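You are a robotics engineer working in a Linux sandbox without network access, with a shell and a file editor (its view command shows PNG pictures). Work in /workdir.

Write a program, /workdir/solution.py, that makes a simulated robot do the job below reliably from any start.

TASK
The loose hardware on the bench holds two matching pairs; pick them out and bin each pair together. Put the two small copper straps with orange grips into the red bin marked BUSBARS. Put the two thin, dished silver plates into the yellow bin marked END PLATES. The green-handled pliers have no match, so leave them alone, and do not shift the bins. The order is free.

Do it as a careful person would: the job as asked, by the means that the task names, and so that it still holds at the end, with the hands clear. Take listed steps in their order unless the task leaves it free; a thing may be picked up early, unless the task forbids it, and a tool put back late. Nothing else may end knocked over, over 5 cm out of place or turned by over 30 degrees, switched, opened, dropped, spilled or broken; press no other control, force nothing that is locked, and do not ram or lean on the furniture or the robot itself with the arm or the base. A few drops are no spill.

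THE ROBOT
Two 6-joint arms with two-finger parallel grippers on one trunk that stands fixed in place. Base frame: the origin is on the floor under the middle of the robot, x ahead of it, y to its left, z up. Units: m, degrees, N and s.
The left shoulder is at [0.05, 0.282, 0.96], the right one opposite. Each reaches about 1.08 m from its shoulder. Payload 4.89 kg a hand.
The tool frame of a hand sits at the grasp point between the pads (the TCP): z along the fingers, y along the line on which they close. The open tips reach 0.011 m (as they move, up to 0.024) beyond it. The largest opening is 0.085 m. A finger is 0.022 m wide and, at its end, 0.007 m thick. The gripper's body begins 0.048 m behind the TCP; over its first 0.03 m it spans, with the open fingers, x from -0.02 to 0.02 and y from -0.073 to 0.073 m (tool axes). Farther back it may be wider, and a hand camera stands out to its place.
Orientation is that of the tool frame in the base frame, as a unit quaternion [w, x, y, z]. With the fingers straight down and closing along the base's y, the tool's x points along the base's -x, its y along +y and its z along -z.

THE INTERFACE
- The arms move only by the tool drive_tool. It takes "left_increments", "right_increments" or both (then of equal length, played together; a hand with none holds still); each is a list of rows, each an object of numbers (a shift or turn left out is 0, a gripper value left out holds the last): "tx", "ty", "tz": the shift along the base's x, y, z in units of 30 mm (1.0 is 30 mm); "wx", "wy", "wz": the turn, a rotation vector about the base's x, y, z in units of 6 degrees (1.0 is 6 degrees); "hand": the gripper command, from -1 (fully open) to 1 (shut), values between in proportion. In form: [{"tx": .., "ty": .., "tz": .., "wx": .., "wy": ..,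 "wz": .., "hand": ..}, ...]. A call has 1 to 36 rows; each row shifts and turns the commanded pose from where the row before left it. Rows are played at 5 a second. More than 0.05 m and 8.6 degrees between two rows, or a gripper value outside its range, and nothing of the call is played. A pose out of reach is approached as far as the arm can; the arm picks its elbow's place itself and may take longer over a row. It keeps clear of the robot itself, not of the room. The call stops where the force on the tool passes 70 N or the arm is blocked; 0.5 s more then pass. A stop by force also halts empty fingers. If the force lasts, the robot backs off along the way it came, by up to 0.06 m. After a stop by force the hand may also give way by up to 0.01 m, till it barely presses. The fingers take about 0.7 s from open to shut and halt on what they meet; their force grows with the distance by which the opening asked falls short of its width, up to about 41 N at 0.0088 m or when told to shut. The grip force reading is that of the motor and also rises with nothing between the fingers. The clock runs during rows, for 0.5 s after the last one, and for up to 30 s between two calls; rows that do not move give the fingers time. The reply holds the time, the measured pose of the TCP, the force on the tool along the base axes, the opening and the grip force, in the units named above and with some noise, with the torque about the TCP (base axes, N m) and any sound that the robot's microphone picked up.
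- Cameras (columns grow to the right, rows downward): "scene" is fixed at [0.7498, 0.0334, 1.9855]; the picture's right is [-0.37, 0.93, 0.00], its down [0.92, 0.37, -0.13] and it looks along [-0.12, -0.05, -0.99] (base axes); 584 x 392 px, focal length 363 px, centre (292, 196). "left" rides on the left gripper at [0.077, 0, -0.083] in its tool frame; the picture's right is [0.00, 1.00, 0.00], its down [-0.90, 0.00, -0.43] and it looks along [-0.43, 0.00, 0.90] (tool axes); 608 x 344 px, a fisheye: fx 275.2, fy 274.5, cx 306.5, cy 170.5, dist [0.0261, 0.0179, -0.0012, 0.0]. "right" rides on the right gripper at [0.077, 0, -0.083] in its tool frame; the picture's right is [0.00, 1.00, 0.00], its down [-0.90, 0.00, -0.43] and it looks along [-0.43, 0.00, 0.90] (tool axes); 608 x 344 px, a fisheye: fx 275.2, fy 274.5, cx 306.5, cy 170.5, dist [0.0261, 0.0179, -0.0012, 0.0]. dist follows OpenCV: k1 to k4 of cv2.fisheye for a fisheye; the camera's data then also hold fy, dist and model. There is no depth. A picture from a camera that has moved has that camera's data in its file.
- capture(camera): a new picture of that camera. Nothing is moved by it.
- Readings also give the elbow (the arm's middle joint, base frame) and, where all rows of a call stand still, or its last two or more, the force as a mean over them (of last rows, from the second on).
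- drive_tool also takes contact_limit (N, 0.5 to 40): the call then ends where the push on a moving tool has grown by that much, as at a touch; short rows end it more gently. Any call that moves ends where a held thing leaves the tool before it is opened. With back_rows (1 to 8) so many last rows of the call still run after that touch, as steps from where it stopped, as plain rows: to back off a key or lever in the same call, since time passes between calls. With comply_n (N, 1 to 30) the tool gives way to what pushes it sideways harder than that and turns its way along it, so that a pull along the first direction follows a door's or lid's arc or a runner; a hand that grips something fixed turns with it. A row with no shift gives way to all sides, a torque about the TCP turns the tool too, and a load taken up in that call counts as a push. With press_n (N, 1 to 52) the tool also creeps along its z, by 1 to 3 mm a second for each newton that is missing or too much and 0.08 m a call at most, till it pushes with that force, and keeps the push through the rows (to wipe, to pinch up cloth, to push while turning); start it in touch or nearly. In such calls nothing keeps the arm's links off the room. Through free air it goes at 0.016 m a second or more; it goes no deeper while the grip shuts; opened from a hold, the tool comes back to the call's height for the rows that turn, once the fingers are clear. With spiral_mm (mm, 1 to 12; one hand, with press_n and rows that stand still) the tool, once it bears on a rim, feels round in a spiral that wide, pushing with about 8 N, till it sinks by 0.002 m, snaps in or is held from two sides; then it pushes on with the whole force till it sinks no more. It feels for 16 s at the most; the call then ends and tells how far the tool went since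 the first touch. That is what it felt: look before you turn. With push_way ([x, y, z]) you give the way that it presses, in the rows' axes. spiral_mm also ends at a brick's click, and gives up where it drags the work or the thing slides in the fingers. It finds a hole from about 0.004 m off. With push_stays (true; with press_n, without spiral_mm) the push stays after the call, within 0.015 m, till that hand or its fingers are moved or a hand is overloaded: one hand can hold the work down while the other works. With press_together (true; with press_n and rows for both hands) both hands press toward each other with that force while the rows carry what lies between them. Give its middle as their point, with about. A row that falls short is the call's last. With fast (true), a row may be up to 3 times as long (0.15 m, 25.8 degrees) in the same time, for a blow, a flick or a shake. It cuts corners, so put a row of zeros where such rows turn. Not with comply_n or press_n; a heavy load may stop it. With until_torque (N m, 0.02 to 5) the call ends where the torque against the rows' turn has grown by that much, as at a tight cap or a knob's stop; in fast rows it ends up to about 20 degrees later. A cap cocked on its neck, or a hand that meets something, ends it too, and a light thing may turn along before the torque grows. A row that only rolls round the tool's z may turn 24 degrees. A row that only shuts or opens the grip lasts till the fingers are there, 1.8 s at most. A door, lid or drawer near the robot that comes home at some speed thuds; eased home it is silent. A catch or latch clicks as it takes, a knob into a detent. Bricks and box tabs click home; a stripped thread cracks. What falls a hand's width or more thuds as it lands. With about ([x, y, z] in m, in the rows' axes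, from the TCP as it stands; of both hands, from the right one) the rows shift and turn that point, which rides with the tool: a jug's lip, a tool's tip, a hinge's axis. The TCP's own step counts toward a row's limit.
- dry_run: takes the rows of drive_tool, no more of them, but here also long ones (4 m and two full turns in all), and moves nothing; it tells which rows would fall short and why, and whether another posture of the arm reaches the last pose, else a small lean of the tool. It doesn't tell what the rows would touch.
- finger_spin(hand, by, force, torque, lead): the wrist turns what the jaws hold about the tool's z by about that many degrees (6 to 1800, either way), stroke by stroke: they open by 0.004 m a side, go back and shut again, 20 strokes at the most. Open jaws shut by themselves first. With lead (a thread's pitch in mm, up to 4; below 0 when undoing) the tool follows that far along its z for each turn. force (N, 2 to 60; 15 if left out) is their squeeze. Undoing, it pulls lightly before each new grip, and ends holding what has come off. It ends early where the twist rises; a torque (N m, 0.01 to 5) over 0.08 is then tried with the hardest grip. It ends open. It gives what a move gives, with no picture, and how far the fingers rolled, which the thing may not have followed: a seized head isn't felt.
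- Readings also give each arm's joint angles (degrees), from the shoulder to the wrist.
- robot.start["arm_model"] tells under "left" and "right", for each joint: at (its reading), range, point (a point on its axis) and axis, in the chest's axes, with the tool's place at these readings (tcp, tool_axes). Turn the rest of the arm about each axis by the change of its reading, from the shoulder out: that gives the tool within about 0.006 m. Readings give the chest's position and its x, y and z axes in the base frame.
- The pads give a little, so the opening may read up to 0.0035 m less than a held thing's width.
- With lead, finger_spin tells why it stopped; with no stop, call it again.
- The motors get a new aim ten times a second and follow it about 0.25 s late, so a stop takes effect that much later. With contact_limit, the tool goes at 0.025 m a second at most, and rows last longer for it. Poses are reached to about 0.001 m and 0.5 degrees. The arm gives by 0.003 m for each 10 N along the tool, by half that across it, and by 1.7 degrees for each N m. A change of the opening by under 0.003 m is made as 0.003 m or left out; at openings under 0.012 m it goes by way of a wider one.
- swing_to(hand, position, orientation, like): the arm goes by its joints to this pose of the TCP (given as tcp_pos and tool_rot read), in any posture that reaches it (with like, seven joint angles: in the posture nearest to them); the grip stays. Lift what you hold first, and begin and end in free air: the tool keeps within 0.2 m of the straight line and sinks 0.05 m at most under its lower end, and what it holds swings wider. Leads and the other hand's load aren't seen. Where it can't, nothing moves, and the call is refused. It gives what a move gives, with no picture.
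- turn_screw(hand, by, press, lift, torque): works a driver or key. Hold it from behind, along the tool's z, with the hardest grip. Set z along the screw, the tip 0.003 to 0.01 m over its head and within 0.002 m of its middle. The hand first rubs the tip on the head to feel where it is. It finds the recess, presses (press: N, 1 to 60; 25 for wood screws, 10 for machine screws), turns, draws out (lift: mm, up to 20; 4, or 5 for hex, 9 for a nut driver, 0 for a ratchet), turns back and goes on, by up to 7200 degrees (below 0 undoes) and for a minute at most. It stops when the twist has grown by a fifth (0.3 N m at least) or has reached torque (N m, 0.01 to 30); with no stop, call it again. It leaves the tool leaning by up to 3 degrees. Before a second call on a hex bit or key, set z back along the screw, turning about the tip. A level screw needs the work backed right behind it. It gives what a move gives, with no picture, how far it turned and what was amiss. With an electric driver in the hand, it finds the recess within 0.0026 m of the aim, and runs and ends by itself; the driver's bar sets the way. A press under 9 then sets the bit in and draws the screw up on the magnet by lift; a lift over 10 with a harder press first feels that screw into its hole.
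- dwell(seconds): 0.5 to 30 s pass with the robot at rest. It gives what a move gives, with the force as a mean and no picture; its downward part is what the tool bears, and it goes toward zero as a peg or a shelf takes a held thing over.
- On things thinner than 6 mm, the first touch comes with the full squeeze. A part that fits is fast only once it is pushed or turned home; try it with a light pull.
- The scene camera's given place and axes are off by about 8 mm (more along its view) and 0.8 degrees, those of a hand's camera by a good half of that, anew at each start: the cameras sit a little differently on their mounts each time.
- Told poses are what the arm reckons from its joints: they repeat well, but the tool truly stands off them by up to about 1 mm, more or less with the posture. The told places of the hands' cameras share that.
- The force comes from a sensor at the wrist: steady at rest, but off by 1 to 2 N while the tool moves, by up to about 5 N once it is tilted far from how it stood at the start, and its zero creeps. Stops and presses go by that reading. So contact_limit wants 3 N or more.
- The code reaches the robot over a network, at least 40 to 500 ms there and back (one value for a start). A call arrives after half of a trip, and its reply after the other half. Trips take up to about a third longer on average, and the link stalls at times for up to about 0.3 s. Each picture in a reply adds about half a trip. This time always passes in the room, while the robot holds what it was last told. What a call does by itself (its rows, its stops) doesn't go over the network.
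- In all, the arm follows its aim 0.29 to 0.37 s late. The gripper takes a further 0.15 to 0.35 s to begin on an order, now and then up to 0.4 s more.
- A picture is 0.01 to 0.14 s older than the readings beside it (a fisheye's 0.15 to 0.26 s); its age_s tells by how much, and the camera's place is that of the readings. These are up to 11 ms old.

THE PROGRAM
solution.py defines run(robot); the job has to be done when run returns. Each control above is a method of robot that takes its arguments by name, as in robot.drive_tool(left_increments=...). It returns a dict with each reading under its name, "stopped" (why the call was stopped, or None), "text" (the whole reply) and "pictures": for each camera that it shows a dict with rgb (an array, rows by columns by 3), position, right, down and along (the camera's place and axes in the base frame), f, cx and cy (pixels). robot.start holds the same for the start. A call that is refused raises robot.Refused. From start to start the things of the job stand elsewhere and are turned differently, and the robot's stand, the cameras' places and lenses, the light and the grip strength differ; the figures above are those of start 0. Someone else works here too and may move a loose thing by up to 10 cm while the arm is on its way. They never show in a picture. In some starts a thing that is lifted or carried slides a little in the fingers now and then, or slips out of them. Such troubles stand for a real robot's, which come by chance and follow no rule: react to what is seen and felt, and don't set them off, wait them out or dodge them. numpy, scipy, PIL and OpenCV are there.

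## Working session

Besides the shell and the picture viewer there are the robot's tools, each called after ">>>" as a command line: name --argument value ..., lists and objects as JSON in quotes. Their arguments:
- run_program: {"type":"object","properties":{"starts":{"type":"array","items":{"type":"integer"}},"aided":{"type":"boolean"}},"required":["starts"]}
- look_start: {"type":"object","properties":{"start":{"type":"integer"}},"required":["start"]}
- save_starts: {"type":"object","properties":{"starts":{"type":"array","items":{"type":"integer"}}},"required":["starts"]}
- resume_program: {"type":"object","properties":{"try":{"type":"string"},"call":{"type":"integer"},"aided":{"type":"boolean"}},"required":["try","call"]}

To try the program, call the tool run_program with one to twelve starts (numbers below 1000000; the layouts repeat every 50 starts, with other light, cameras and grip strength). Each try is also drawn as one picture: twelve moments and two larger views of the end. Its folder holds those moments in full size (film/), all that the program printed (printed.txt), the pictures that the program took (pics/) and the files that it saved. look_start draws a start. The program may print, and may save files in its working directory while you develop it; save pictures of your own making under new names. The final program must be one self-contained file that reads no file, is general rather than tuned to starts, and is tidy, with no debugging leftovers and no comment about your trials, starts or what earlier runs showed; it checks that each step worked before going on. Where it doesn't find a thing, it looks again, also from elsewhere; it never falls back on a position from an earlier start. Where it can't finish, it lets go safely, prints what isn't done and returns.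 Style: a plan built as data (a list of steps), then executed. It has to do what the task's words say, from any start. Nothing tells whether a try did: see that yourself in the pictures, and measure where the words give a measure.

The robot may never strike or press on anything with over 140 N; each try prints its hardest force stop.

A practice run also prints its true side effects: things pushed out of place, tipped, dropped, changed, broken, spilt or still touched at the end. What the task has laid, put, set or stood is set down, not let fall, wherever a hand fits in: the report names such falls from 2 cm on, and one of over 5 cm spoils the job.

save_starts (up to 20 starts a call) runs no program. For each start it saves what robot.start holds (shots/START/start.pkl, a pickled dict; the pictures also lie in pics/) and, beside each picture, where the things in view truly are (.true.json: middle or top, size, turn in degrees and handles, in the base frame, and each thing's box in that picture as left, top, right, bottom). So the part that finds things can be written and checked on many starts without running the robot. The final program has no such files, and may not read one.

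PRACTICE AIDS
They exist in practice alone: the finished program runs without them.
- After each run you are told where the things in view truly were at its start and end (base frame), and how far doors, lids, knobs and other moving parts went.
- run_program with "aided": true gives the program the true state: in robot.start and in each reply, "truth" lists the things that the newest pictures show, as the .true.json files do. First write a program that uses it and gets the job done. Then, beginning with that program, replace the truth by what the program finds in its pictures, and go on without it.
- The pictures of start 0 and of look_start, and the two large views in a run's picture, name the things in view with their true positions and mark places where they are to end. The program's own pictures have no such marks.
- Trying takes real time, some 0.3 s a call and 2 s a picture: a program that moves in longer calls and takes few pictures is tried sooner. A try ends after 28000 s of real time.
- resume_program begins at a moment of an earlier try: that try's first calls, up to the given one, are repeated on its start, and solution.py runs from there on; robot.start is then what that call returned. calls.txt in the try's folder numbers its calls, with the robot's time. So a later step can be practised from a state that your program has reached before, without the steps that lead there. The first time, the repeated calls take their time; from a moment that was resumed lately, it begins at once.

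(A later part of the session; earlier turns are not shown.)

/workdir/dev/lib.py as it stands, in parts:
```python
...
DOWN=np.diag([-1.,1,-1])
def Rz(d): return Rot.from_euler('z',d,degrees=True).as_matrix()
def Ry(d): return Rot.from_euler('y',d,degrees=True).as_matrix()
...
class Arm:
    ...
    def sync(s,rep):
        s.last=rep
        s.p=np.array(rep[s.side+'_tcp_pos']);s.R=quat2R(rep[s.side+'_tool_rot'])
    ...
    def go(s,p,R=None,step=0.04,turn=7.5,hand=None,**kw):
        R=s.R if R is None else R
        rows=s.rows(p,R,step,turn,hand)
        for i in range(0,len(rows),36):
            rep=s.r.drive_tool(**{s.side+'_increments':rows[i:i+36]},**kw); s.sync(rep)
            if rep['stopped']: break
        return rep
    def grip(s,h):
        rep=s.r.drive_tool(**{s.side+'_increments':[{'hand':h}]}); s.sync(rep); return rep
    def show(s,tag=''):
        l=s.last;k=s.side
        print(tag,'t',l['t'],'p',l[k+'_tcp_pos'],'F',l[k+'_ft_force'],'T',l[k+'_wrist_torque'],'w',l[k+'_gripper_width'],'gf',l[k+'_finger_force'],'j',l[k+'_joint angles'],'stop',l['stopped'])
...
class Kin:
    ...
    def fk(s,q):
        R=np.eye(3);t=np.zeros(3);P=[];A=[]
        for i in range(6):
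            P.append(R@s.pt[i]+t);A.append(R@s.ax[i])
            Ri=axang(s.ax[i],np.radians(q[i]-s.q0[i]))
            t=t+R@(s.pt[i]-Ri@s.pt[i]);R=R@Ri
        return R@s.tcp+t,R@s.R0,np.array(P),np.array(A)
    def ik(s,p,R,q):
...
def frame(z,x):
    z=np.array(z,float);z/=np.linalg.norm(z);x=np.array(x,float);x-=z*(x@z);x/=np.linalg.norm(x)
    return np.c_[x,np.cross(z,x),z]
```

View /workdir/dev/z.png

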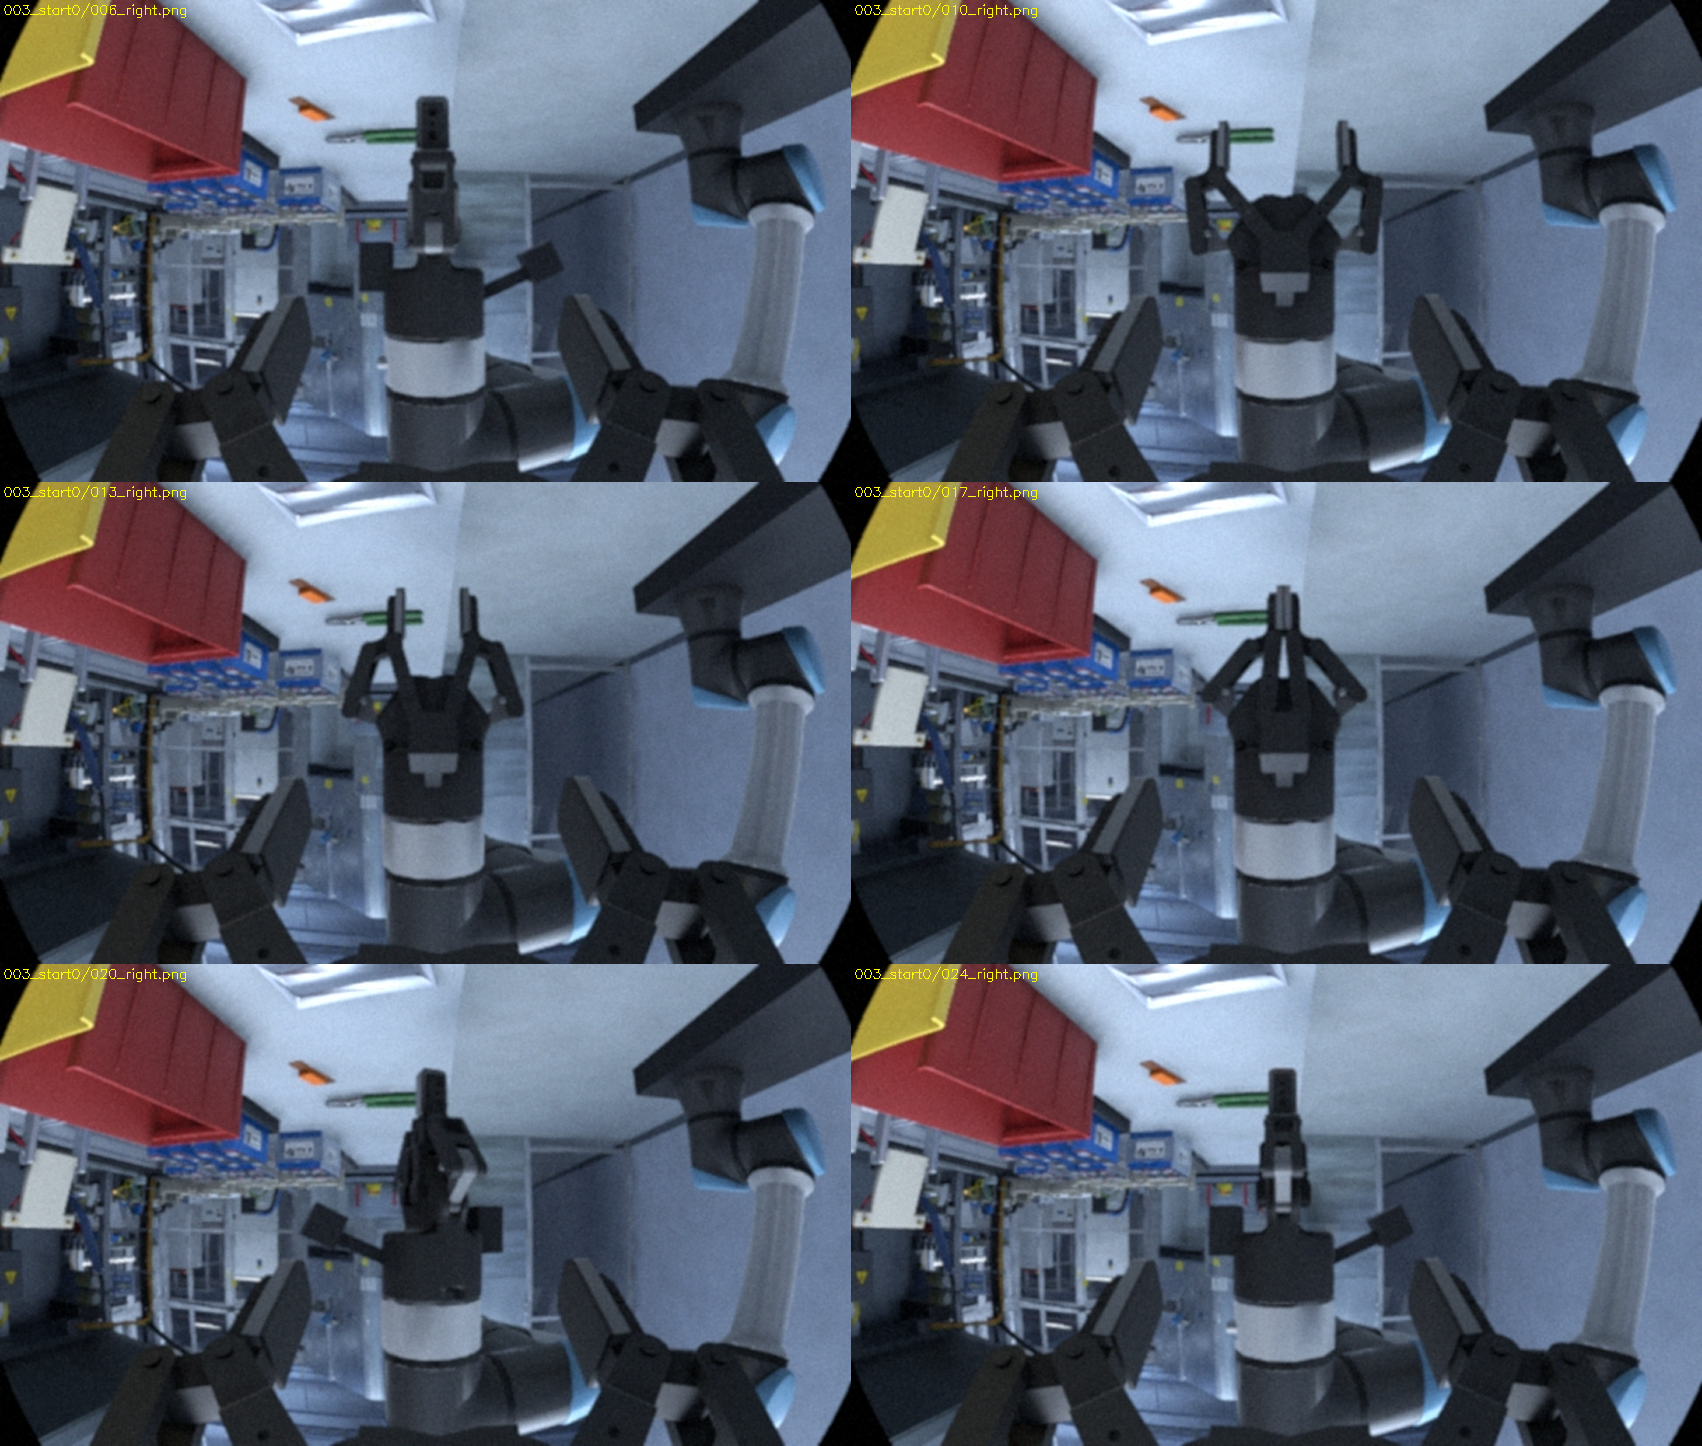

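View /workdir/dev/z2.png

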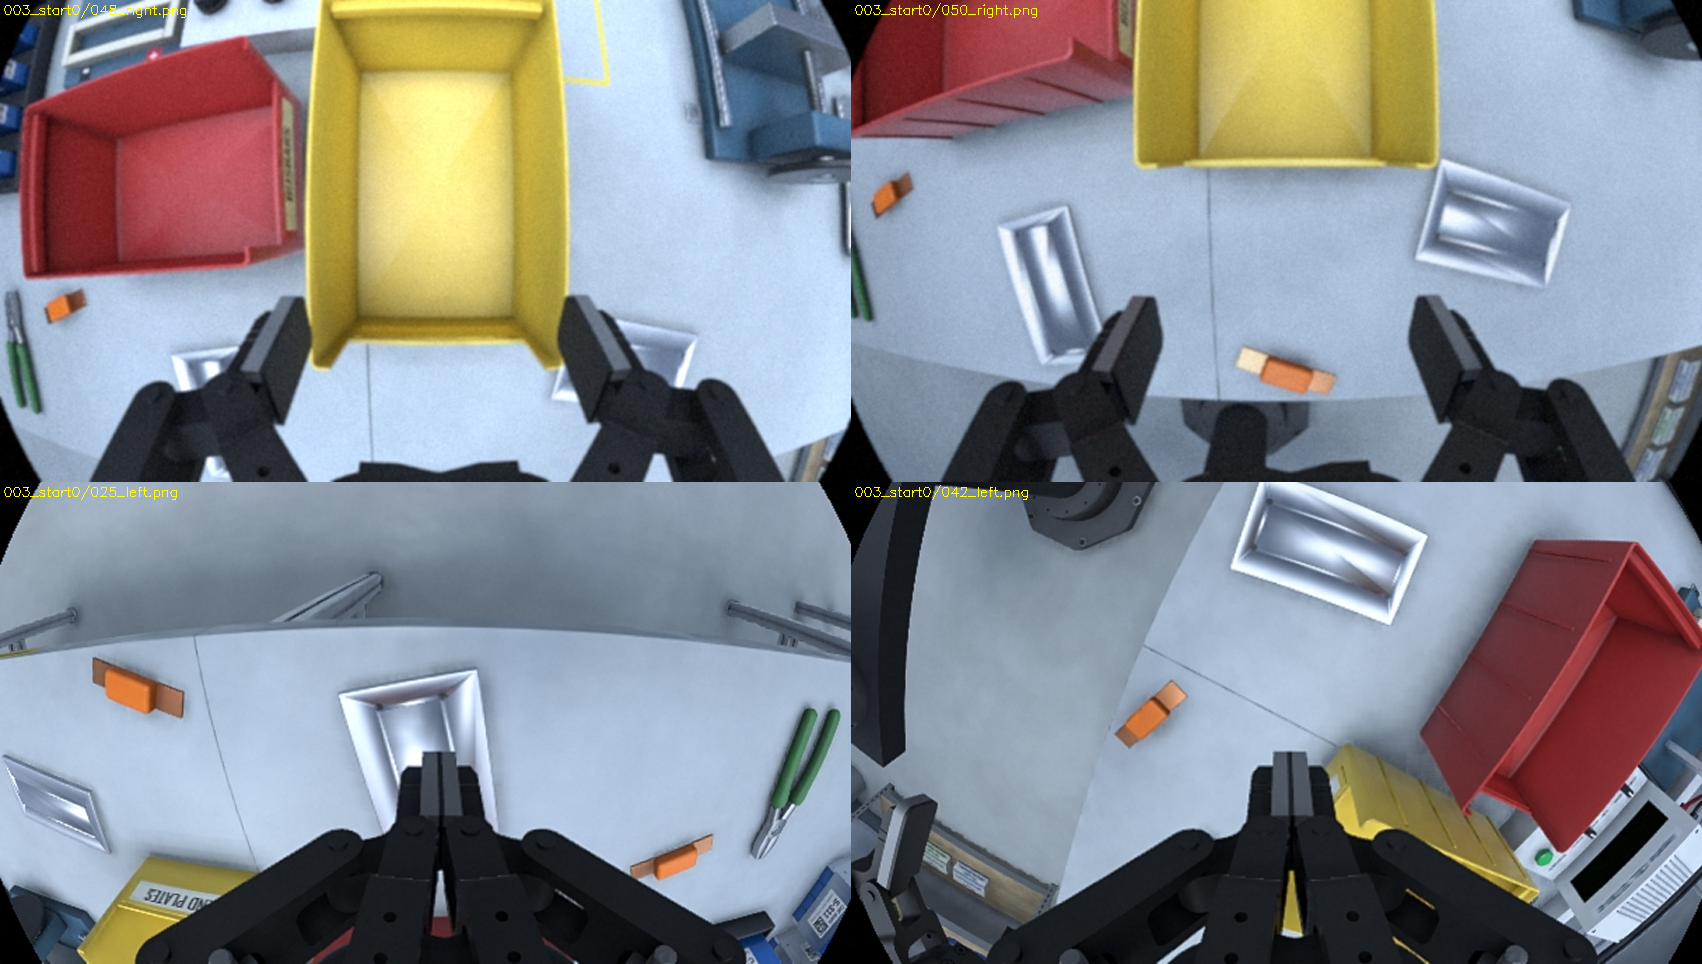

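```bash
cd /workdir; cat >> dev/lib.py <<'E'
def project(c,P):
    d=np.asarray(P,float)-np.array(c['position'])
    x=d@np.array(c['right']);y=d@np.array(c['down']);z=d@np.array(c['along'])
    if c.get('model')=='fisheye':
        r=np.hypot(x,y);th=np.arctan2(r,z);k=c['dist'];t2=th*th
        s=th*(1+t2*(k[0]+t2*(k[1]+t2*(k[2]+t2*k[3]))))/np.maximum(r,1e-9)
        return np.stack([c['cx']+c['f']*x*s,c['cy']+c['fy']*y*s],-1)
    return np.stack([c['cx']+c['f']*x/z,c['cy']+c['f']*y/z],-1)
def load(f):
    c=json.load(open(f[:-4]+'.json'));c['rgb']=np.ascontiguousarray(cv2.imread(f)[:,:,::-1]);return c
def plane(c,o,u,v,ur,vr,res,grid=0.01,gam=1):
    a=np.arange(ur[0],ur[1],res);b=np.arange(vr[0],vr[1],res)
    P=np.array(o)+a[None,:,None]*np.array(u)+b[:,None,None]*np.array(v)
    m=project(c,P).astype(np.float32)
    im=cv2.remap(c['rgb'],m[...,0],m[...,1],cv2.INTER_CUBIC)
    im=(255*(im/255.)**gam).astype(np.uint8)
    if grid:
        ov=im.copy()
        for g in np.arange(np.ceil(ur[0]/grid),ur[1]/grid):
            x=int(round((g*grid-ur[0])/res));cv2.line(ov,(x,0),(x,9999),(255,0,0) if g%5==0 else (0,255,0),1)
            if g%2==0: cv2.putText(im,str(int(round(g*grid*1000))),(x-10,12),0,.35,(255,255,0),1);cv2.putText(ov,str(int(round(g*grid*1000))),(x-10,12),0,.35,(255,255,0),1)
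        for g in np.arange(np.ceil(vr[0]/grid),vr[1]/grid):
            y=int(round((g*grid-vr[0])/res));cv2.line(ov,(0,y),(9999,y),(255,0,0) if g%5==0 else (0,255,0),1)
            if g%2==0: cv2.putText(im,str(int(round(g*grid*1000))),(0,y+4),0,.35,(255,255,0),1);cv2.putText(ov,str(int(round(g*grid*1000))),(0,y+4),0,.35,(255,255,0),1)
        im=cv2.addWeighted(im,.7,ov,.3,0)
    return im
E
python - <<'E'
import sys;sys.path.insert(0,'dev')
from lib import *
ims=[]
for n in ['024','010','013','017']:
    c=load(f'runs/003_start0/pics/{n}_right.png')
    ims.append(plane(c,[0.62,0.09,0.99],[-1,0,0],[0,0,1],(-0.09,0.11),(-0.035,0.2),0.0004,gam=0.6))
cv2.imwrite('dev/z.png',np.vstack([np.hstack(ims[:2]),np.hstack(ims[2:])])[:,:,::-1])
ims=[]
c=load('runs/003_start0/pics/048_right.png')
for z in [0.864,0.985]:
    ims.append(plane(c,[0.92,-0.131,z],[0,1,0],[1,0,0],(-0.1,0.1),(-0.14,0.14),0.0004))
c=load('runs/002_start0/pics/011_left.png')
ims.append(plane(c,[0.8025,-0.131,0.86],[0,1,0],[0,0,1],(-0.1,0.1),(-0.04,0.24),0.0004))
c=load('runs/002_start0/pics/011_left.png')
ims.append(plane(c,np.array([0.929,0.102,0.86])+Rz(4)@[-0.075,0,0],Rz(4)@[0,1,0],[0,0,1],(-0.13,0.13),(-0.04,0.24),0.0004))
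h=min(i.shape[0] for i in ims)
cv2.imwrite('dev/z2.png',np.hstack([i[:h] for i in ims])[:,:,::-1])
E
```

```text
(no output)
```

View /workdir/dev/z.png

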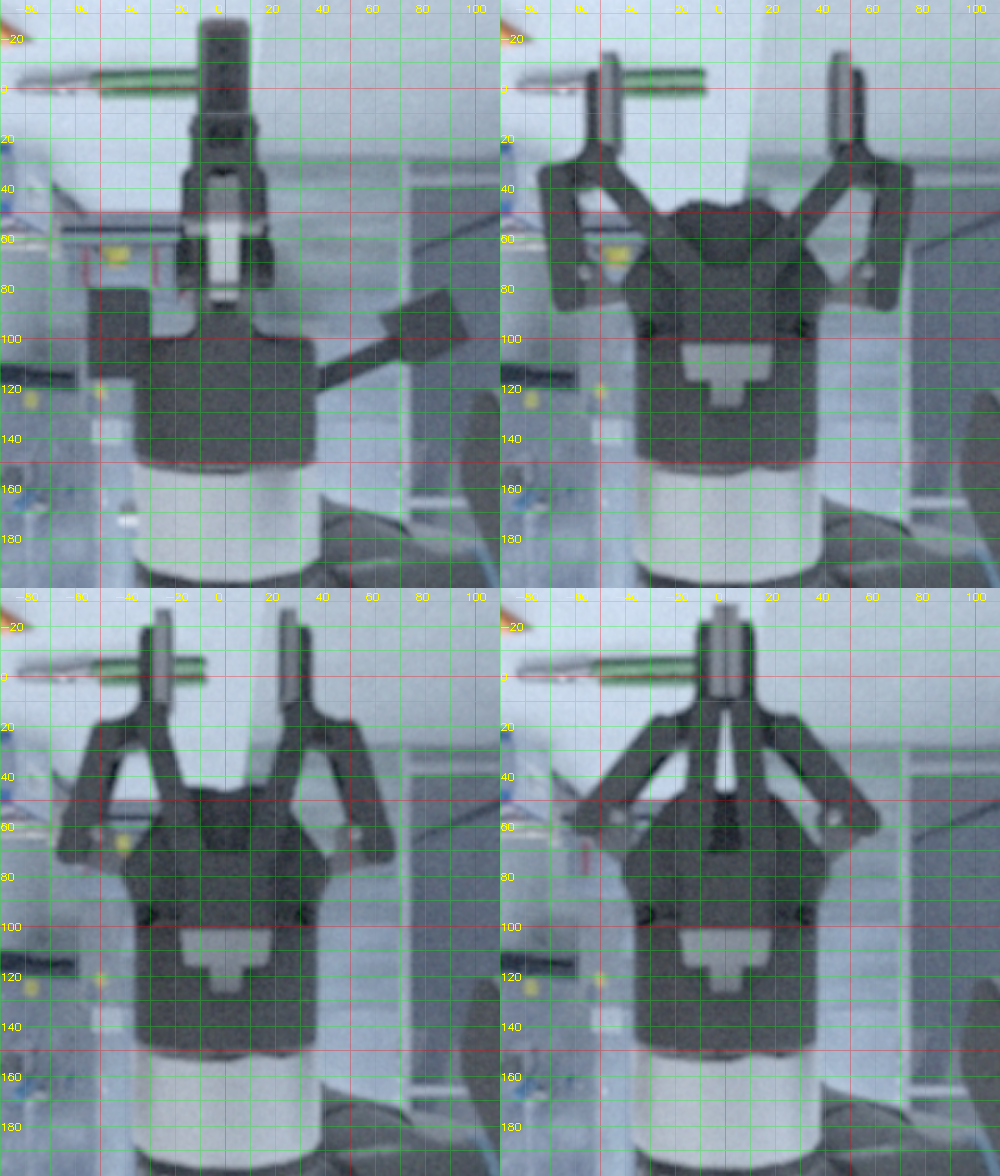

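View /workdir/dev/z2.png

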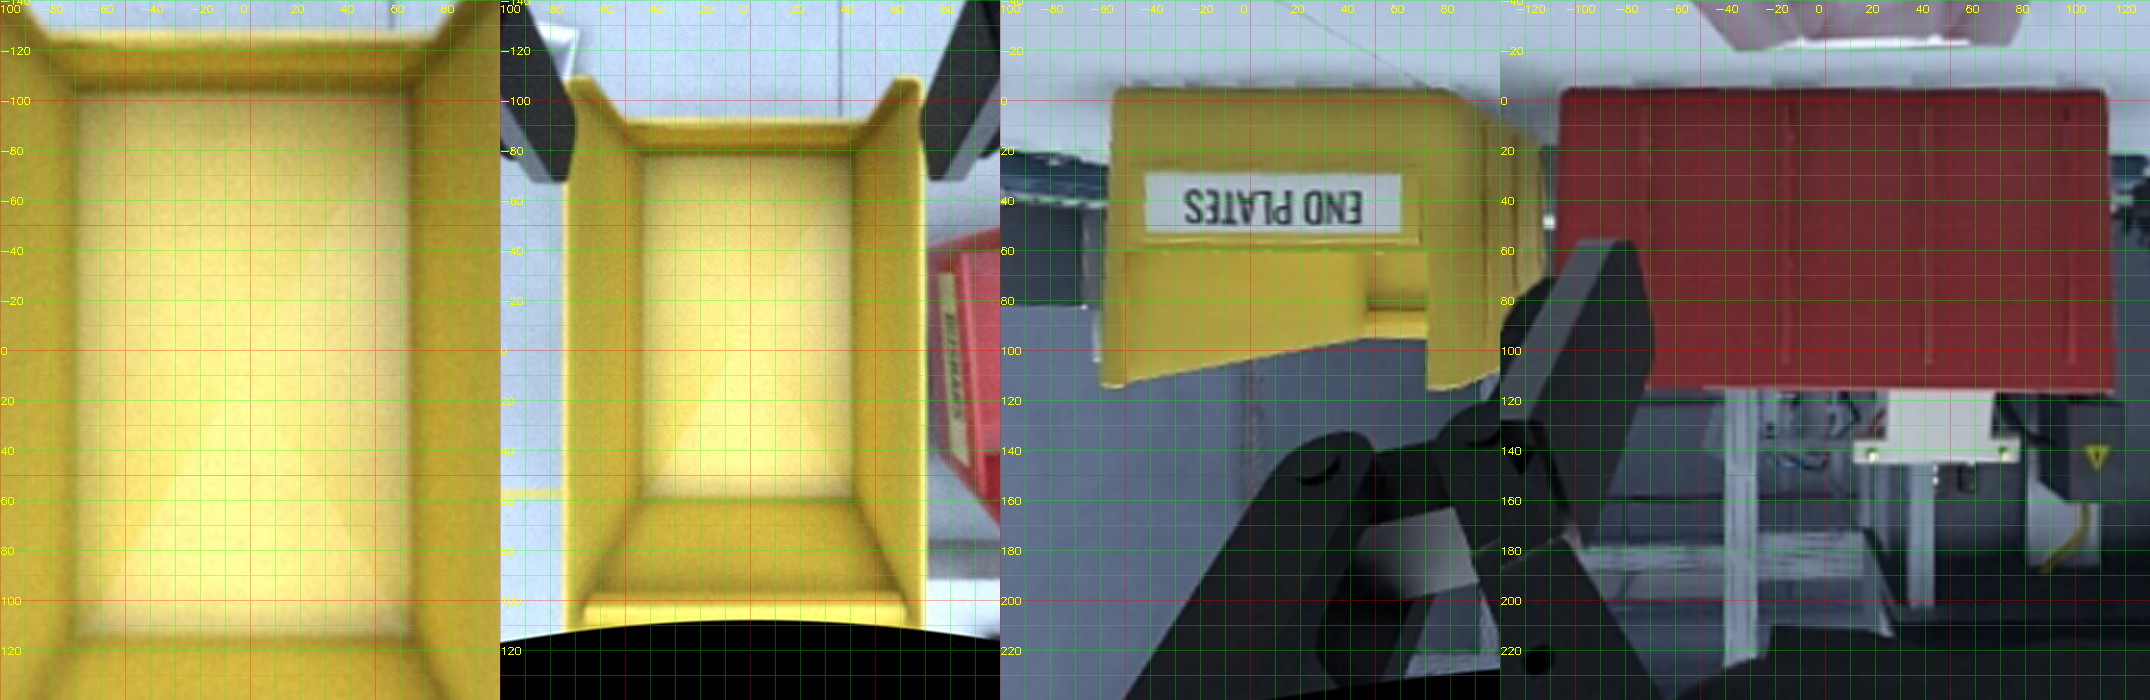

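```bash
cd /workdir; cat dev/lib.py > solution.py; cat >> solution.py <<'E'
def level(psi,cam,pitch=0):
    z=Rz(psi)@Ry(pitch)@[1,0,0]; return frame(z,Rz(psi)@[0,cam,0])
def run(robot):
    L=Arm(robot,'left');A=Arm(robot,'right');K=Kin(robot.start,'right')
    L.go([0.4,0.55,1.25],DOWN)
    A.go([0.55,-0.25,1.1],Rz(-90)@DOWN);A.show()
    q0=np.array(A.last['right_joint angles'])[[0,1,3,4,5,6]]
    n=0
    for x in [0.47,0.53,0.59]:
      for y in [-0.65,-0.45,-0.25,-0.05,0.15]:
        for psi in [-30,0,30,60]:
            R=level(psi,1);p=np.array([x,y,0.863])
            q=K.ik(p,R,q0)
            if q is None: print(x,y,psi,'no ik');continue
            rows=[];pp,RR=A.p,A.R
            for t in np.linspace(0,1,11)[1:]:
                a,B,_,_=K.fk(q0+(q-q0)*t)
                rows.append(dict(zip(['tx','ty','tz','wx','wy','wz'],map(float,list((a-pp)/.03)+list(Rot.from_matrix(B@RR.T).as_rotvec(degrees=True)/6)))));pp,RR=a,B
            r=robot.dry_run(right_increments=rows)
            if n==0: print(r)
            n+=1
            print(x,y,psi,q.round(),K.fk(q)[2][3:5].round(2).tolist(),r['text'].replace('\n',' | '))
E
```

```text
(no output)
```

>>> run_program --starts '[0]' --aided true

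```text
start 0: the program ran to its end; ended at 12 s after 33 calls; force stops 0; side effects: none; picture: runs/004_start0/film.png
truly, at the start (base frame, m): copper busbar middle [0.795, 0.319, 0.867], turned 110.0 degrees; parts bin middle [0.929, 0.102, 0.922], turned 4.0 degrees; copper busbar middle [0.624, -0.133, 0.867], turned -110.0 degrees; end plate middle [0.695, 0.086, 0.863], turned -169.0 degrees; parts bin middle [0.92, -0.131, 0.922], turned -90.0 degrees; end plate middle [0.754, -0.321, 0.863], turned -103.0 degrees
truly, at the end (base frame, m): copper busbar middle [0.795, 0.319, 0.867], turned 110.0 degrees; parts bin middle [0.929, 0.102, 0.922], turned 4.0 degrees; copper busbar middle [0.624, -0.133, 0.867], turned -110.0 degrees; end plate middle [0.695, 0.086, 0.863], turned -169.0 degrees; parts bin middle [0.92, -0.131, 0.922], turned -90.0 degrees; end plate middle [0.754, -0.321, 0.863], turned -103.0 degrees
row 9: the arm would meet the robot's body; short by 0.036 m and 5.0 degrees; no clear posture reaches the last pose from here; it does with the tool turned by [7.0, 13.0, 0.0] degrees about the base axes)
0.53 -0.05 0 [ 40.  63. 112. 265. 130.  90.] [[0.37, -0.15, 0.76], [0.29, -0.05, 0.76]] every row is in reach
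0.53 -0.05 30 no ik
0.53 -0.05 60 [  4.  63. 120. 273.  34.  90.] [[0.42, -0.39, 0.76], [0.41, -0.26, 0.76]] every row is in reach
0.53 0.15 -30 no ik
0.53 0.15 0 [ 56.  71.  79. 240. 146.  90.] [[0.39, 0.08, 0.76], [0.29, 0.15, 0.76]] every row is in reach
0.53 0.15 30 [ 45.  65.  98. 253. 105.  90.] [[0.41, -0.06, 0.76], [0.32, 0.03, 0.76]] every row is in reach
0.53 0.15 60 [ 30.  65. 101. 255.  60.  90.] [[0.47, -0.17, 0.76], [0.41, -0.06, 0.76]] every row is in reach
0.59 -0.65 -30 no ik
0.59 -0.65 0 no ik
0.59 -0.65 30 [-64.  37. 112.  60.   4. -90.] [[0.27, -0.83, 0.96], [0.38, -0.77, 0.96]] every row is in reach
0.59 -0.65 60 [-60.  48.  89.  46.  30. -90.] [[0.36, -0.92, 0.96], [0.47, -0.86, 0.96]] every row is in reach
0.59 -0.45 -30 no ik
0.59 -0.45 0 no ik
0.59 -0.45 30 no ik
0.59 -0.45 60 [-47.  37. 112.  59.  17. -90.] [[0.38, -0.75, 0.96], [0.47, -0.66, 0.96]] every row is in reach
0.59 -0.25 -30 [ 24.  63. 112. 265. 144.  90.] [[0.43, -0.24, 0.76], [0.38, -0.13, 0.76]] every row is in reach
0.59 -0.25 0 no ik
0.59 -0.25 30 no ik
0.59 -0.25 60 [-25.  63. 116. 268.   5.  90.] [[0.42, -0.58, 0.76], [0.47, -0.46, 0.76]] every row is in reach
0.59 -0.05 -30 [ 44.  69.  85. 244. 164.  90.] [[0.47, -0.02, 0.76], [0.38, 0.07, 0.76]] right hand would fall short: row 10 (row 10: the arm would meet the robot's body; short by 0.079 m and 10.0 degrees; no clear posture reaches the last pose from here; it does with the tool turned by [7.0, 13.0, 0.0] degrees about the base axes)
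0.59 -0.05 0 [ 36.  64. 106. 260. 126.  90.] [[0.42, -0.15, 0.76], [0.35, -0.05, 0.76]] every row is in reach
0.59 -0.05 30 [ 19.  63. 117. 269.  79.  90.] [[0.42, -0.29, 0.76], [0.38, -0.17, 0.76]] every row is in reach
0.59 -0.05 60 [  4.  63. 111. 264.  34.  90.] [[0.48, -0.39, 0.76], [0.47, -0.26, 0.76]] every row is in reach
0.59 0.15 -30 no ik
0.59 0.15 0 [ 51.  72.  74. 236. 141.  90.] [[0.45, 0.07, 0.76], [0.35, 0.15, 0.76]] every row is in reach
0.59 0.15 30 [ 40.  67.  92. 248. 100.  90.] [[0.46, -0.07, 0.76], [0.38, 0.03, 0.76]] every row is in reach
0.59 0.15 60 [ 27.  66.  93. 249.  57.  90.] [[0.53, -0.17, 0.76], [0.47, -0.06, 0.76]] every row is in reach
```

```bash
cd /workdir; cut -c1-330 runs/004_start0/printed.txt
```

```text
 t 5.6 p [0.5494, -0.2502, 1.1] F [0.2, -0.1, 0.1] T [0.02, 0.03, 0.01] w 0.0853 gf 0.1 j [4.2, 1.4, 0.0, 94.9, 96.4, 90.1, 94.4] stop None
0.47 -0.65 -30 no ik
0.47 -0.65 0 no ik
{'stopped': None, 'text': 'every row is in reach', 'every row is in reach': '', 'truth': [{'name': 'copper busbar', 'centre': [0.795, 0.319, 0.867], 'size': [0.09, 0.025, 0.014], 'yaw': 110.0, 'tilt': 0, 'foot_top_z': [0.86, 0.874]}, {'name': 'parts bin', 'centre': [0.929, 0.102, 0.922], 'size': [0.15, 0.235, 0.125], 'yaw': 4.0,
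0.47 -0.65 30 [-80.  32. 125.  66.  20. -90.] [[0.14, -0.79, 0.96], [0.26, -0.77, 0.96]] every row is in reach
0.47 -0.65 60 [-71.  41. 103.  54.  41. -90.] [[0.23, -0.9, 0.96], [0.35, -0.86, 0.96]] every row is in reach
0.47 -0.45 -30 no ik
0.47 -0.45 0 no ik
0.47 -0.45 30 [-69.  23. 150.  83.   9. -90.] [[0.14, -0.62, 0.96], [0.26, -0.57, 0.96]] every row is in reach
0.47 -0.45 60 [-61.  30. 129.  69.  31. -90.] [[0.24, -0.72, 0.96], [0.35, -0.66, 0.96]] every row is in reach
0.47 -0.25 -30 no ik
0.47 -0.25 0 no ik
0.47 -0.25 30 no ik
0.47 -0.25 60 [-35.  25. 143.  78.   5. -90.] [[0.28, -0.56, 0.96], [0.35, -0.46, 0.96]] every row is in reach
0.47 -0.05 -30 no ik
0.47 -0.05 0 [ 46.  63. 116. 269. 136.  90.] [[0.32, -0.14, 0.76], [0.23, -0.05, 0.76]] every row is in reach
0.47 -0.05 30 no ik
0.47 -0.05 60 no ik
0.47 0.15 -30 no ik
0.47 0.15 0 [ 61.  69.  83. 242. 151.  90.] [[0.34, 0.09, 0.76], [0.23, 0.15, 0.76]] every row is in reach
0.47 0.15 30 [ 50.  64. 102. 257. 110.  90.] [[0.36, -0.05, 0.76], [0.26, 0.03, 0.76]] every row is in reach
0.47 0.15 60 [ 34.  63. 107. 261.  64.  90.] [[0.42, -0.16, 0.76], [0.35, -0.06, 0.76]] every row is in reach
0.53 -0.65 -30 no ik
0.53 -0.65 0 no ik
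0.53 -0.65 30 [-71.  34. 119.  63.  11. -90.] [[0.2, -0.81, 0.96], [0.32, -0.77, 0.96]] every row is in reach
0.53 -0.65 60 [-65.  44.  96.  50.  35. -90.] [[0.29, -0.91, 0.96], [0.41, -0.86, 0.96]] every row is in reach
0.53 -0.45 -30 no ik
0.53 -0.45 0 no ik
0.53 -0.45 30 no ik
0.53 -0.45 60 [-53.  33. 121.  64.  23. -90.] [[0.31, -0.74, 0.96], [0.41, -0.66, 0.96]] every row is in reach
0.53 -0.25 -30 [ 28.  63. 119. 272. 148.  90.] [[0.38, -0.24, 0.76], [0.32, -0.13, 0.76]] every row is in reach
0.53 -0.25 0 no ik
0.53 -0.25 30 no ik
0.53 -0.25 60 no ik
0.53 -0.05 -30 [ 48.  67.  91. 248. 168.  90.] [[0.41, -0.01, 0.76], [0.32, 0.07, 0.76]] right hand would fall short: row 9, 10 (row 9: the arm would meet the robot's body; short by 0.036 m and 5.0 degrees; no clear posture reaches the last pose from here; it does with the tool turned by [7.0, 13.0, 0.0] degrees about the base a
0.53 -0.05 0 [ 40.  63. 112. 265. 130.  90.] [[0.37, -0.15, 0.76], [0.29, -0.05, 0.76]] every row is in reach
0.53 -0.05 30 no ik
0.53 -0.05 60 [  4.  63. 120. 273.  34.  90.] [[0.42, -0.39, 0.76], [0.41, -0.26, 0.76]] every row is in reach
0.53 0.15 -30 no ik
0.53 0.15 0 [ 56.  71.  79. 240. 146.  90.] [[0.39, 0.08, 0.76], [0.29, 0.15, 0.76]] every row is in reach
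0.53 0.15 30 [ 45.  65.  98. 253. 105.  90.] [[0.41, -0.06, 0.76], [0.32, 0.03, 0.76]] every row is in reach
0.53 0.15 60 [ 30.  65. 101. 255.  60.  90.] [[0.47, -0.17, 0.76], [0.41, -0.06, 0.76]] every row is in reach
0.59 -0.65 -30 no ik
0.59 -0.65 0 no ik
0.59 -0.65 30 [-64.  37. 112.  60.   4. -90.] [[0.27, -0.83, 0.96], [0.38, -0.77, 0.96]] every row is in reach
0.59 -0.65 60 [-60.  48.  89.  46.  30. -90.] [[0.36, -0.92, 0.96], [0.47, -0.86, 0.96]] every row is in reach
0.59 -0.45 -30 no ik
0.59 -0.45 0 no ik
0.59 -0.45 30 no ik
0.59 -0.45 60 [-47.  37. 112.  59.  17. -90.] [[0.38, -0.75, 0.96], [0.47, -0.66, 0.96]] every row is in reach
0.59 -0.25 -30 [ 24.  63. 112. 265. 144.  90.] [[0.43, -0.24, 0.76], [0.38, -0.13, 0.76]] every row is in reach
0.59 -0.25 0 no ik
0.59 -0.25 30 no ik
0.59 -0.25 60 [-25.  63. 116. 268.   5.  90.] [[0.42, -0.58, 0.76], [0.47, -0.46, 0.76]] every row is in reach
0.59 -0.05 -30 [ 44.  69.  85. 244. 164.  90.] [[0.47, -0.02, 0.76], [0.38, 0.07, 0.76]] right hand would fall short: row 10 (row 10: the arm would meet the robot's body; short by 0.079 m and 10.0 degrees; no clear posture reaches the last pose from here; it does with the tool turned by [7.0, 13.0, 0.0] degrees about the base ax
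0.59 -0.05 0 [ 36.  64. 106. 260. 126.  90.] [[0.42, -0.15, 0.76], [0.35, -0.05, 0.76]] every row is in reach
0.59 -0.05 30 [ 19.  63. 117. 269.  79.  90.] [[0.42, -0.29, 0.76], [0.38, -0.17, 0.76]] every row is in reach
0.59 -0.05 60 [  4.  63. 111. 264.  34.  90.] [[0.48, -0.39, 0.76], [0.47, -0.26, 0.76]] every row is in reach
0.59 0.15 -30 no ik
0.59 0.15 0 [ 51.  72.  74. 236. 141.  90.] [[0.45, 0.07, 0.76], [0.35, 0.15, 0.76]] every row is in reach
0.59 0.15 30 [ 40.  67.  92. 248. 100.  90.] [[0.46, -0.07, 0.76], [0.38, 0.03, 0.76]] every row is in reach
0.59 0.15 60 [ 27.  66.  93. 249.  57.  90.] [[0.53, -0.17, 0.76], [0.47, -0.06, 0.76]] every row is in reach
```

```bash
cd /workdir; python - <<'E'
import sys;sys.path.insert(0,'dev')
from lib import *
ims=[]
for f in ['runs/003_start0/pics/050_right.png','runs/003_start0/pics/025_left.png']:
    c=load(f)
    ims.append(plane(c,[0.6,0,0.86],[0,1,0],[1,0,0],(-0.3,0.3),(-0.07,0.2),0.0006))
cv2.imwrite('dev/z.png',np.vstack(ims)[:,:,::-1])
E
```

```text
(no output)
```

View /workdir/dev/z.png

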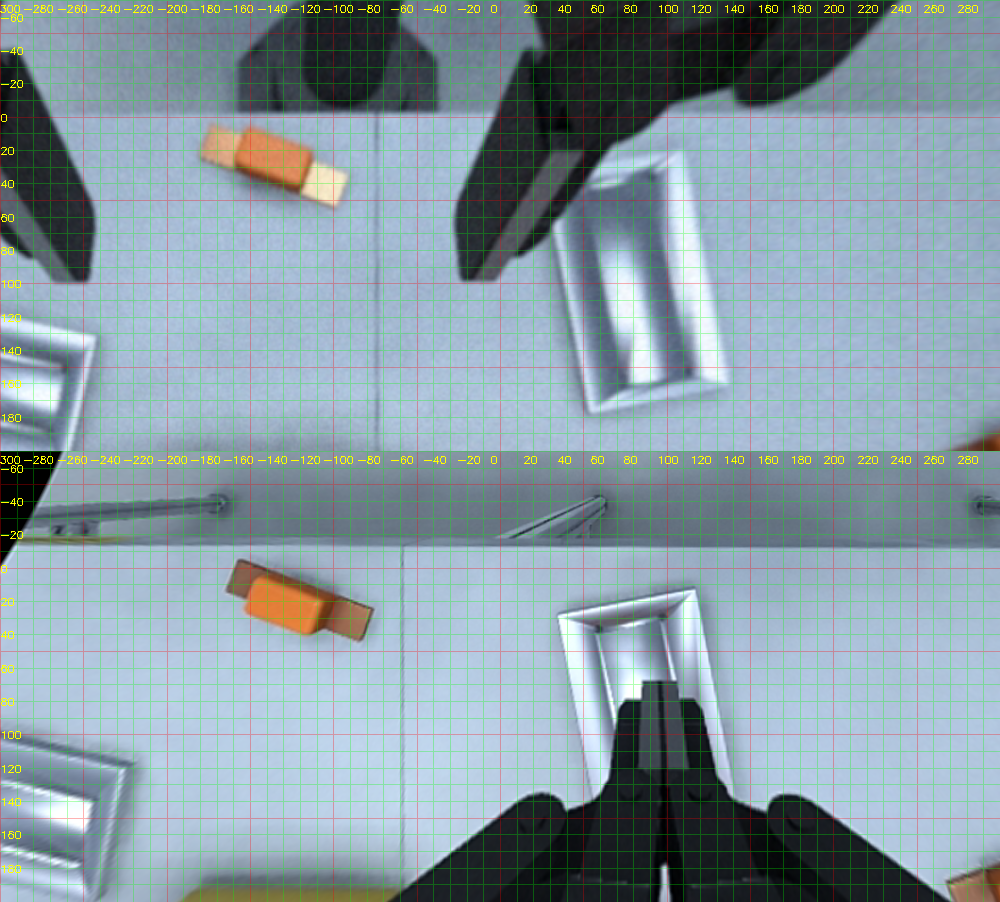

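```bash
cd /workdir; cat >> dev/lib.py <<'E'
def level(psi,cam,pitch=0):
    z=Rz(psi)@Ry(pitch)@[1,0,0]; return frame(z,Rz(psi)@[0,cam,0])
def tip(w): return 0.0237-0.0568+np.sqrt(0.0572**2-(w/2-0.0068)**2)
def cmd(w): return 1-2*w/0.0853
def jq(A): return np.array(A.last[A.side+'_joint angles'])[[0,1,3,4,5,6]]
def jgo(A,K,p,R,seed=None,**kw):
    q0=jq(A);q=K.ik(np.array(p),R,q0 if seed is None else seed);assert q is not None
    n=2
    while True:
        ps=[(A.p,A.R)]+[K.fk(q0+(q-q0)*t)[:2] for t in np.linspace(0,1,n+1)[1:]]
        d=[(b[0]-a[0],Rot.from_matrix(b[1]@a[1].T).as_rotvec(degrees=True)) for a,b in zip(ps,ps[1:])]
        if max(max(np.linalg.norm(a)/.04,np.linalg.norm(b)/7.5) for a,b in d)<=1: break
        n+=1
    rows=[dict(zip(['tx','ty','tz','wx','wy','wz'],map(float,list(a/.03)+list(b/6)))) for a,b in d]
    for i in range(0,n,36):
        A.sync(A.r.drive_tool(**{A.side+'_increments':rows[i:i+36]},**kw))
    A.go(p,R)
def truth(robot,name,cam='scene'):
    r=robot.capture(camera=cam)
    for t in r['truth']:
        if t['name'] in name: print('   ',t['name'],t['centre'],t['yaw'],t['tilt'],t['foot_top_z'])
E
cat dev/lib.py > solution.py; cat >> solution.py <<'E'
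def run(robot):
    L=Arm(robot,'left');A=Arm(robot,'right');K=Kin(robot.start,'right')
    L.go([0.4,0.55,1.25],DOWN)
    c=np.array([0.695,0.086,0.866]);R=Rz(11-90)@DOWN;w=0.045
    jgo(A,K,c+[0,0,0.1],R);A.grip(cmd(w));A.show()
    A.go(c+[0,0,tip(w)+0.008],R)
    A.go(c+[0,0,tip(w)-0.005],R,step=0.002,contact_limit=4);A.show('touch')
    z=A.p[2]
    A.go([c[0],c[1],z-0.004],R);A.show('press')
    A.go([0.66,0.03,z-0.004],Rz(-90)@DOWN,step=0.01,turn=4);A.show('drag')
    truth(robot,'end plate')
    A.go([0.625,0.0,z-0.004],Rz(-90)@DOWN,step=0.01,turn=4);A.show('drag')
    truth(robot,'end plate')
    A.go([0.625,0,1.0]);robot.capture(camera='right')
    R=level(0,1)
    jgo(A,K,[0.5,0,0.97],R,seed=[40,63,112,265,130,90]);A.show()
    A.go([0.5,0,0.863],R);A.show();truth(robot,'end plate','right')
    A.go([0.551+0.022-0.0237,0,0.863],R,step=0.01);A.show()
    A.sync(robot.dwell(seconds=1));A.show()
    A.grip(1);A.show('grip');truth(robot,'end plate','right')
    A.go(A.p+[0,0,0.03],R,step=0.01);A.show('lift');A.sync(robot.dwell(seconds=1));A.show();truth(robot,'end plate')
    A.go([0.58,0,1.02],R);A.show();truth(robot,'end plate','right')
    # yellow bin at 0.92,-0.131, front toward the robot
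    R=level(0,1,45)
    jgo(A,K,[0.76,-0.131,1.15],R);A.show();truth(robot,'end plate parts bin','right')
E
```

```text
(no output)
```

>>> run_program --starts '[0]' --aided true

```text
start 0: the program ran to its end; ended at 39 s after 29 calls; force stops 0; side effects: endplate is still touched; picture: runs/005_start0/film.png
truly, at the start (base frame, m): copper busbar middle [0.795, 0.319, 0.867], turned 110.0 degrees; parts bin middle [0.929, 0.102, 0.922], turned 4.0 degrees; copper busbar middle [0.624, -0.133, 0.867], turned -110.0 degrees; end plate middle [0.695, 0.086, 0.863], turned -169.0 degrees; parts bin middle [0.92, -0.131, 0.922], turned -90.0 degrees; end plate middle [0.754, -0.321, 0.863], turned -103.0 degrees
truly, at the end (base frame, m): copper busbar middle [0.795, 0.319, 0.867], turned 110.0 degrees; parts bin middle [0.929, 0.102, 0.922], turned 4.0 degrees; copper busbar middle [0.624, -0.133, 0.867], turned -110.0 degrees; end plate middle [0.818, -0.129, 1.092], turned -176.0 degrees; parts bin middle [0.92, -0.131, 0.922], turned -90.0 degrees; end plate middle [0.754, -0.321, 0.863], turned -103.0 degrees; tester start button middle [1.105, -0.051, 0.913], slid to -0.0 (shut 0.0, open 0.005); tester mode dial middle [1.105, 0.012, 0.918], turned to 0.0 degrees (shut 0.0, open 100.0)
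truly, parts that move: tester power switch turns from 0 (shut) to 90 (open) degrees: 0 at the start, 0 to 0 on the way, 0 at the end; tester mode dial turns from 0 (shut) to 100 (open) degrees: 0 at the start, 0 to 0 on the way, 0 at the end; tester start button slides from 0 (shut) to 5 (open) mm: -0 at the start, -0 to -0 on the way, -0 at the end
26.7, 40.7, 0.0, 72.3, 113.5, 89.9, 116.4] stop None
    end plate [0.663, 0.033, 0.863] -179.0 0 [0.86, 0.866]
    end plate [0.754, -0.321, 0.863] -103.0 0 [0.86, 0.866]
drag t 16.7 p [0.6269, 0.0005, 0.8878] F [4.7, 6.3, 22.0] T [0.01, -0.29, 0.03] w 0.0428 gf 5.5 j [25.6, 34.8, 0.0, 82.5, 117.8, 90.1, 115.8] stop None
    end plate [0.629, 0.001, 0.863] -179.0 0 [0.86, 0.866]
    end plate [0.754, -0.321, 0.863] -103.0 0 [0.86, 0.866]
 t 22.9 p [0.4994, -0.0003, 0.9702] F [1.7, 4.7, 4.0] T [0.05, 0.54, -0.67] w 0.0452 gf 0.1 j [48.0, 48.7, 0.0, 112.6, 251.7, 138.1, 90.1] stop None
 t 24.2 p [0.4994, 0.0007, 0.8635] F [1.7, 4.4, 4.3] T [0.05, 0.57, -0.64] w 0.0452 gf 0.2 j [48.1, 63.5, 0.0, 106.9, 260.6, 138.2, 89.7] stop None
    end plate [0.624, -0.002, 0.863] -179.0 0 [0.86, 0.866]
    end plate [0.754, -0.321, 0.863] -103.0 0 [0.86, 0.866]
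 t 26.2 p [0.5499, 0.0, 0.863] F [1.2, 4.0, 4.1] T [0.03, 0.55, -0.59] w 0.0452 gf 0.2 j [43.6, 64.2, 0.0, 103.1, 257.2, 133.6, 89.8] stop None
 t 27.8 p [0.5498, 0.0, 0.8631] F [1.2, 4.0, 4.0] T [0.03, 0.54, -0.59] w 0.0452 gf 0.0 j [43.5, 64.1, 0.0, 103.1, 257.2, 133.6, 89.8] stop None
grip t 29.3 p [0.5496, -0.0001, 0.8633] F [1.2, 4.5, 3.8] T [0.09, 0.45, -0.65] w 0.006 gf 39.9 j [43.5, 64.0, 0.0, 103.3, 256.9, 133.6, 90.1] stop None
    end plate [0.624, -0.002, 0.863] -179.0 0 [0.86, 0.866]
    end plate [0.754, -0.321, 0.863] -103.0 0 [0.86, 0.866]
lift t 31.1 p [0.5496, -0.0001, 0.8931] F [1.6, 4.6, 1.3] T [0.03, 0.59, -0.67] w 0.006 gf 39.5 j [43.5, 60.0, 0.0, 105.1, 255.0, 133.6, 90.1] stop None
 t 32.7 p [0.5496, -0.0001, 0.893] F [1.5, 4.5, 1.6] T [0.04, 0.63, -0.67] w 0.006 gf 40.4 j [43.5, 60.0, 0.0, 105.1, 255.0, 133.6, 90.1] stop None
    end plate [0.625, -0.002, 0.892] -179.0 1 [0.889, 0.896]
    end plate [0.754, -0.321, 0.863] -103.0 0 [0.86, 0.866]
 t 34.4 p [0.5804, -0.0001, 1.0205] F [1.9, 4.8, 2.0] T [0.02, 0.71, -0.73] w 0.006 gf 40.5 j [41.1, 44.2, 0.0, 106.9, 241.0, 131.1, 90.2] stop None
    end plate [0.658, -0.002, 1.019] -179.0 1 [1.016, 1.023]
    end plate [0.754, -0.321, 0.863] -103.0 0 [0.86, 0.866]
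 t 38.7 p [0.761, -0.1302, 1.1498] F [-0.5, 1.8, 0.3] T [-0.14, 0.29, -0.19] w 0.006 gf 40.2 j [15.8, 19.3, 0.0, 86.9, 150.1, 101.1, 101.3] stop None
    parts bin [0.929, 0.102, 0.922] 4.0 0 [0.86, 0.985]
    end plate [0.818, -0.129, 1.092] -176.0 45 [1.036, 1.148]
    parts bin [0.92, -0.131, 0.922] -90.0 0 [0.86, 0.985]
    end plate [0.754, -0.321, 0.863] -103.0 0 [0.86, 0.866]
```

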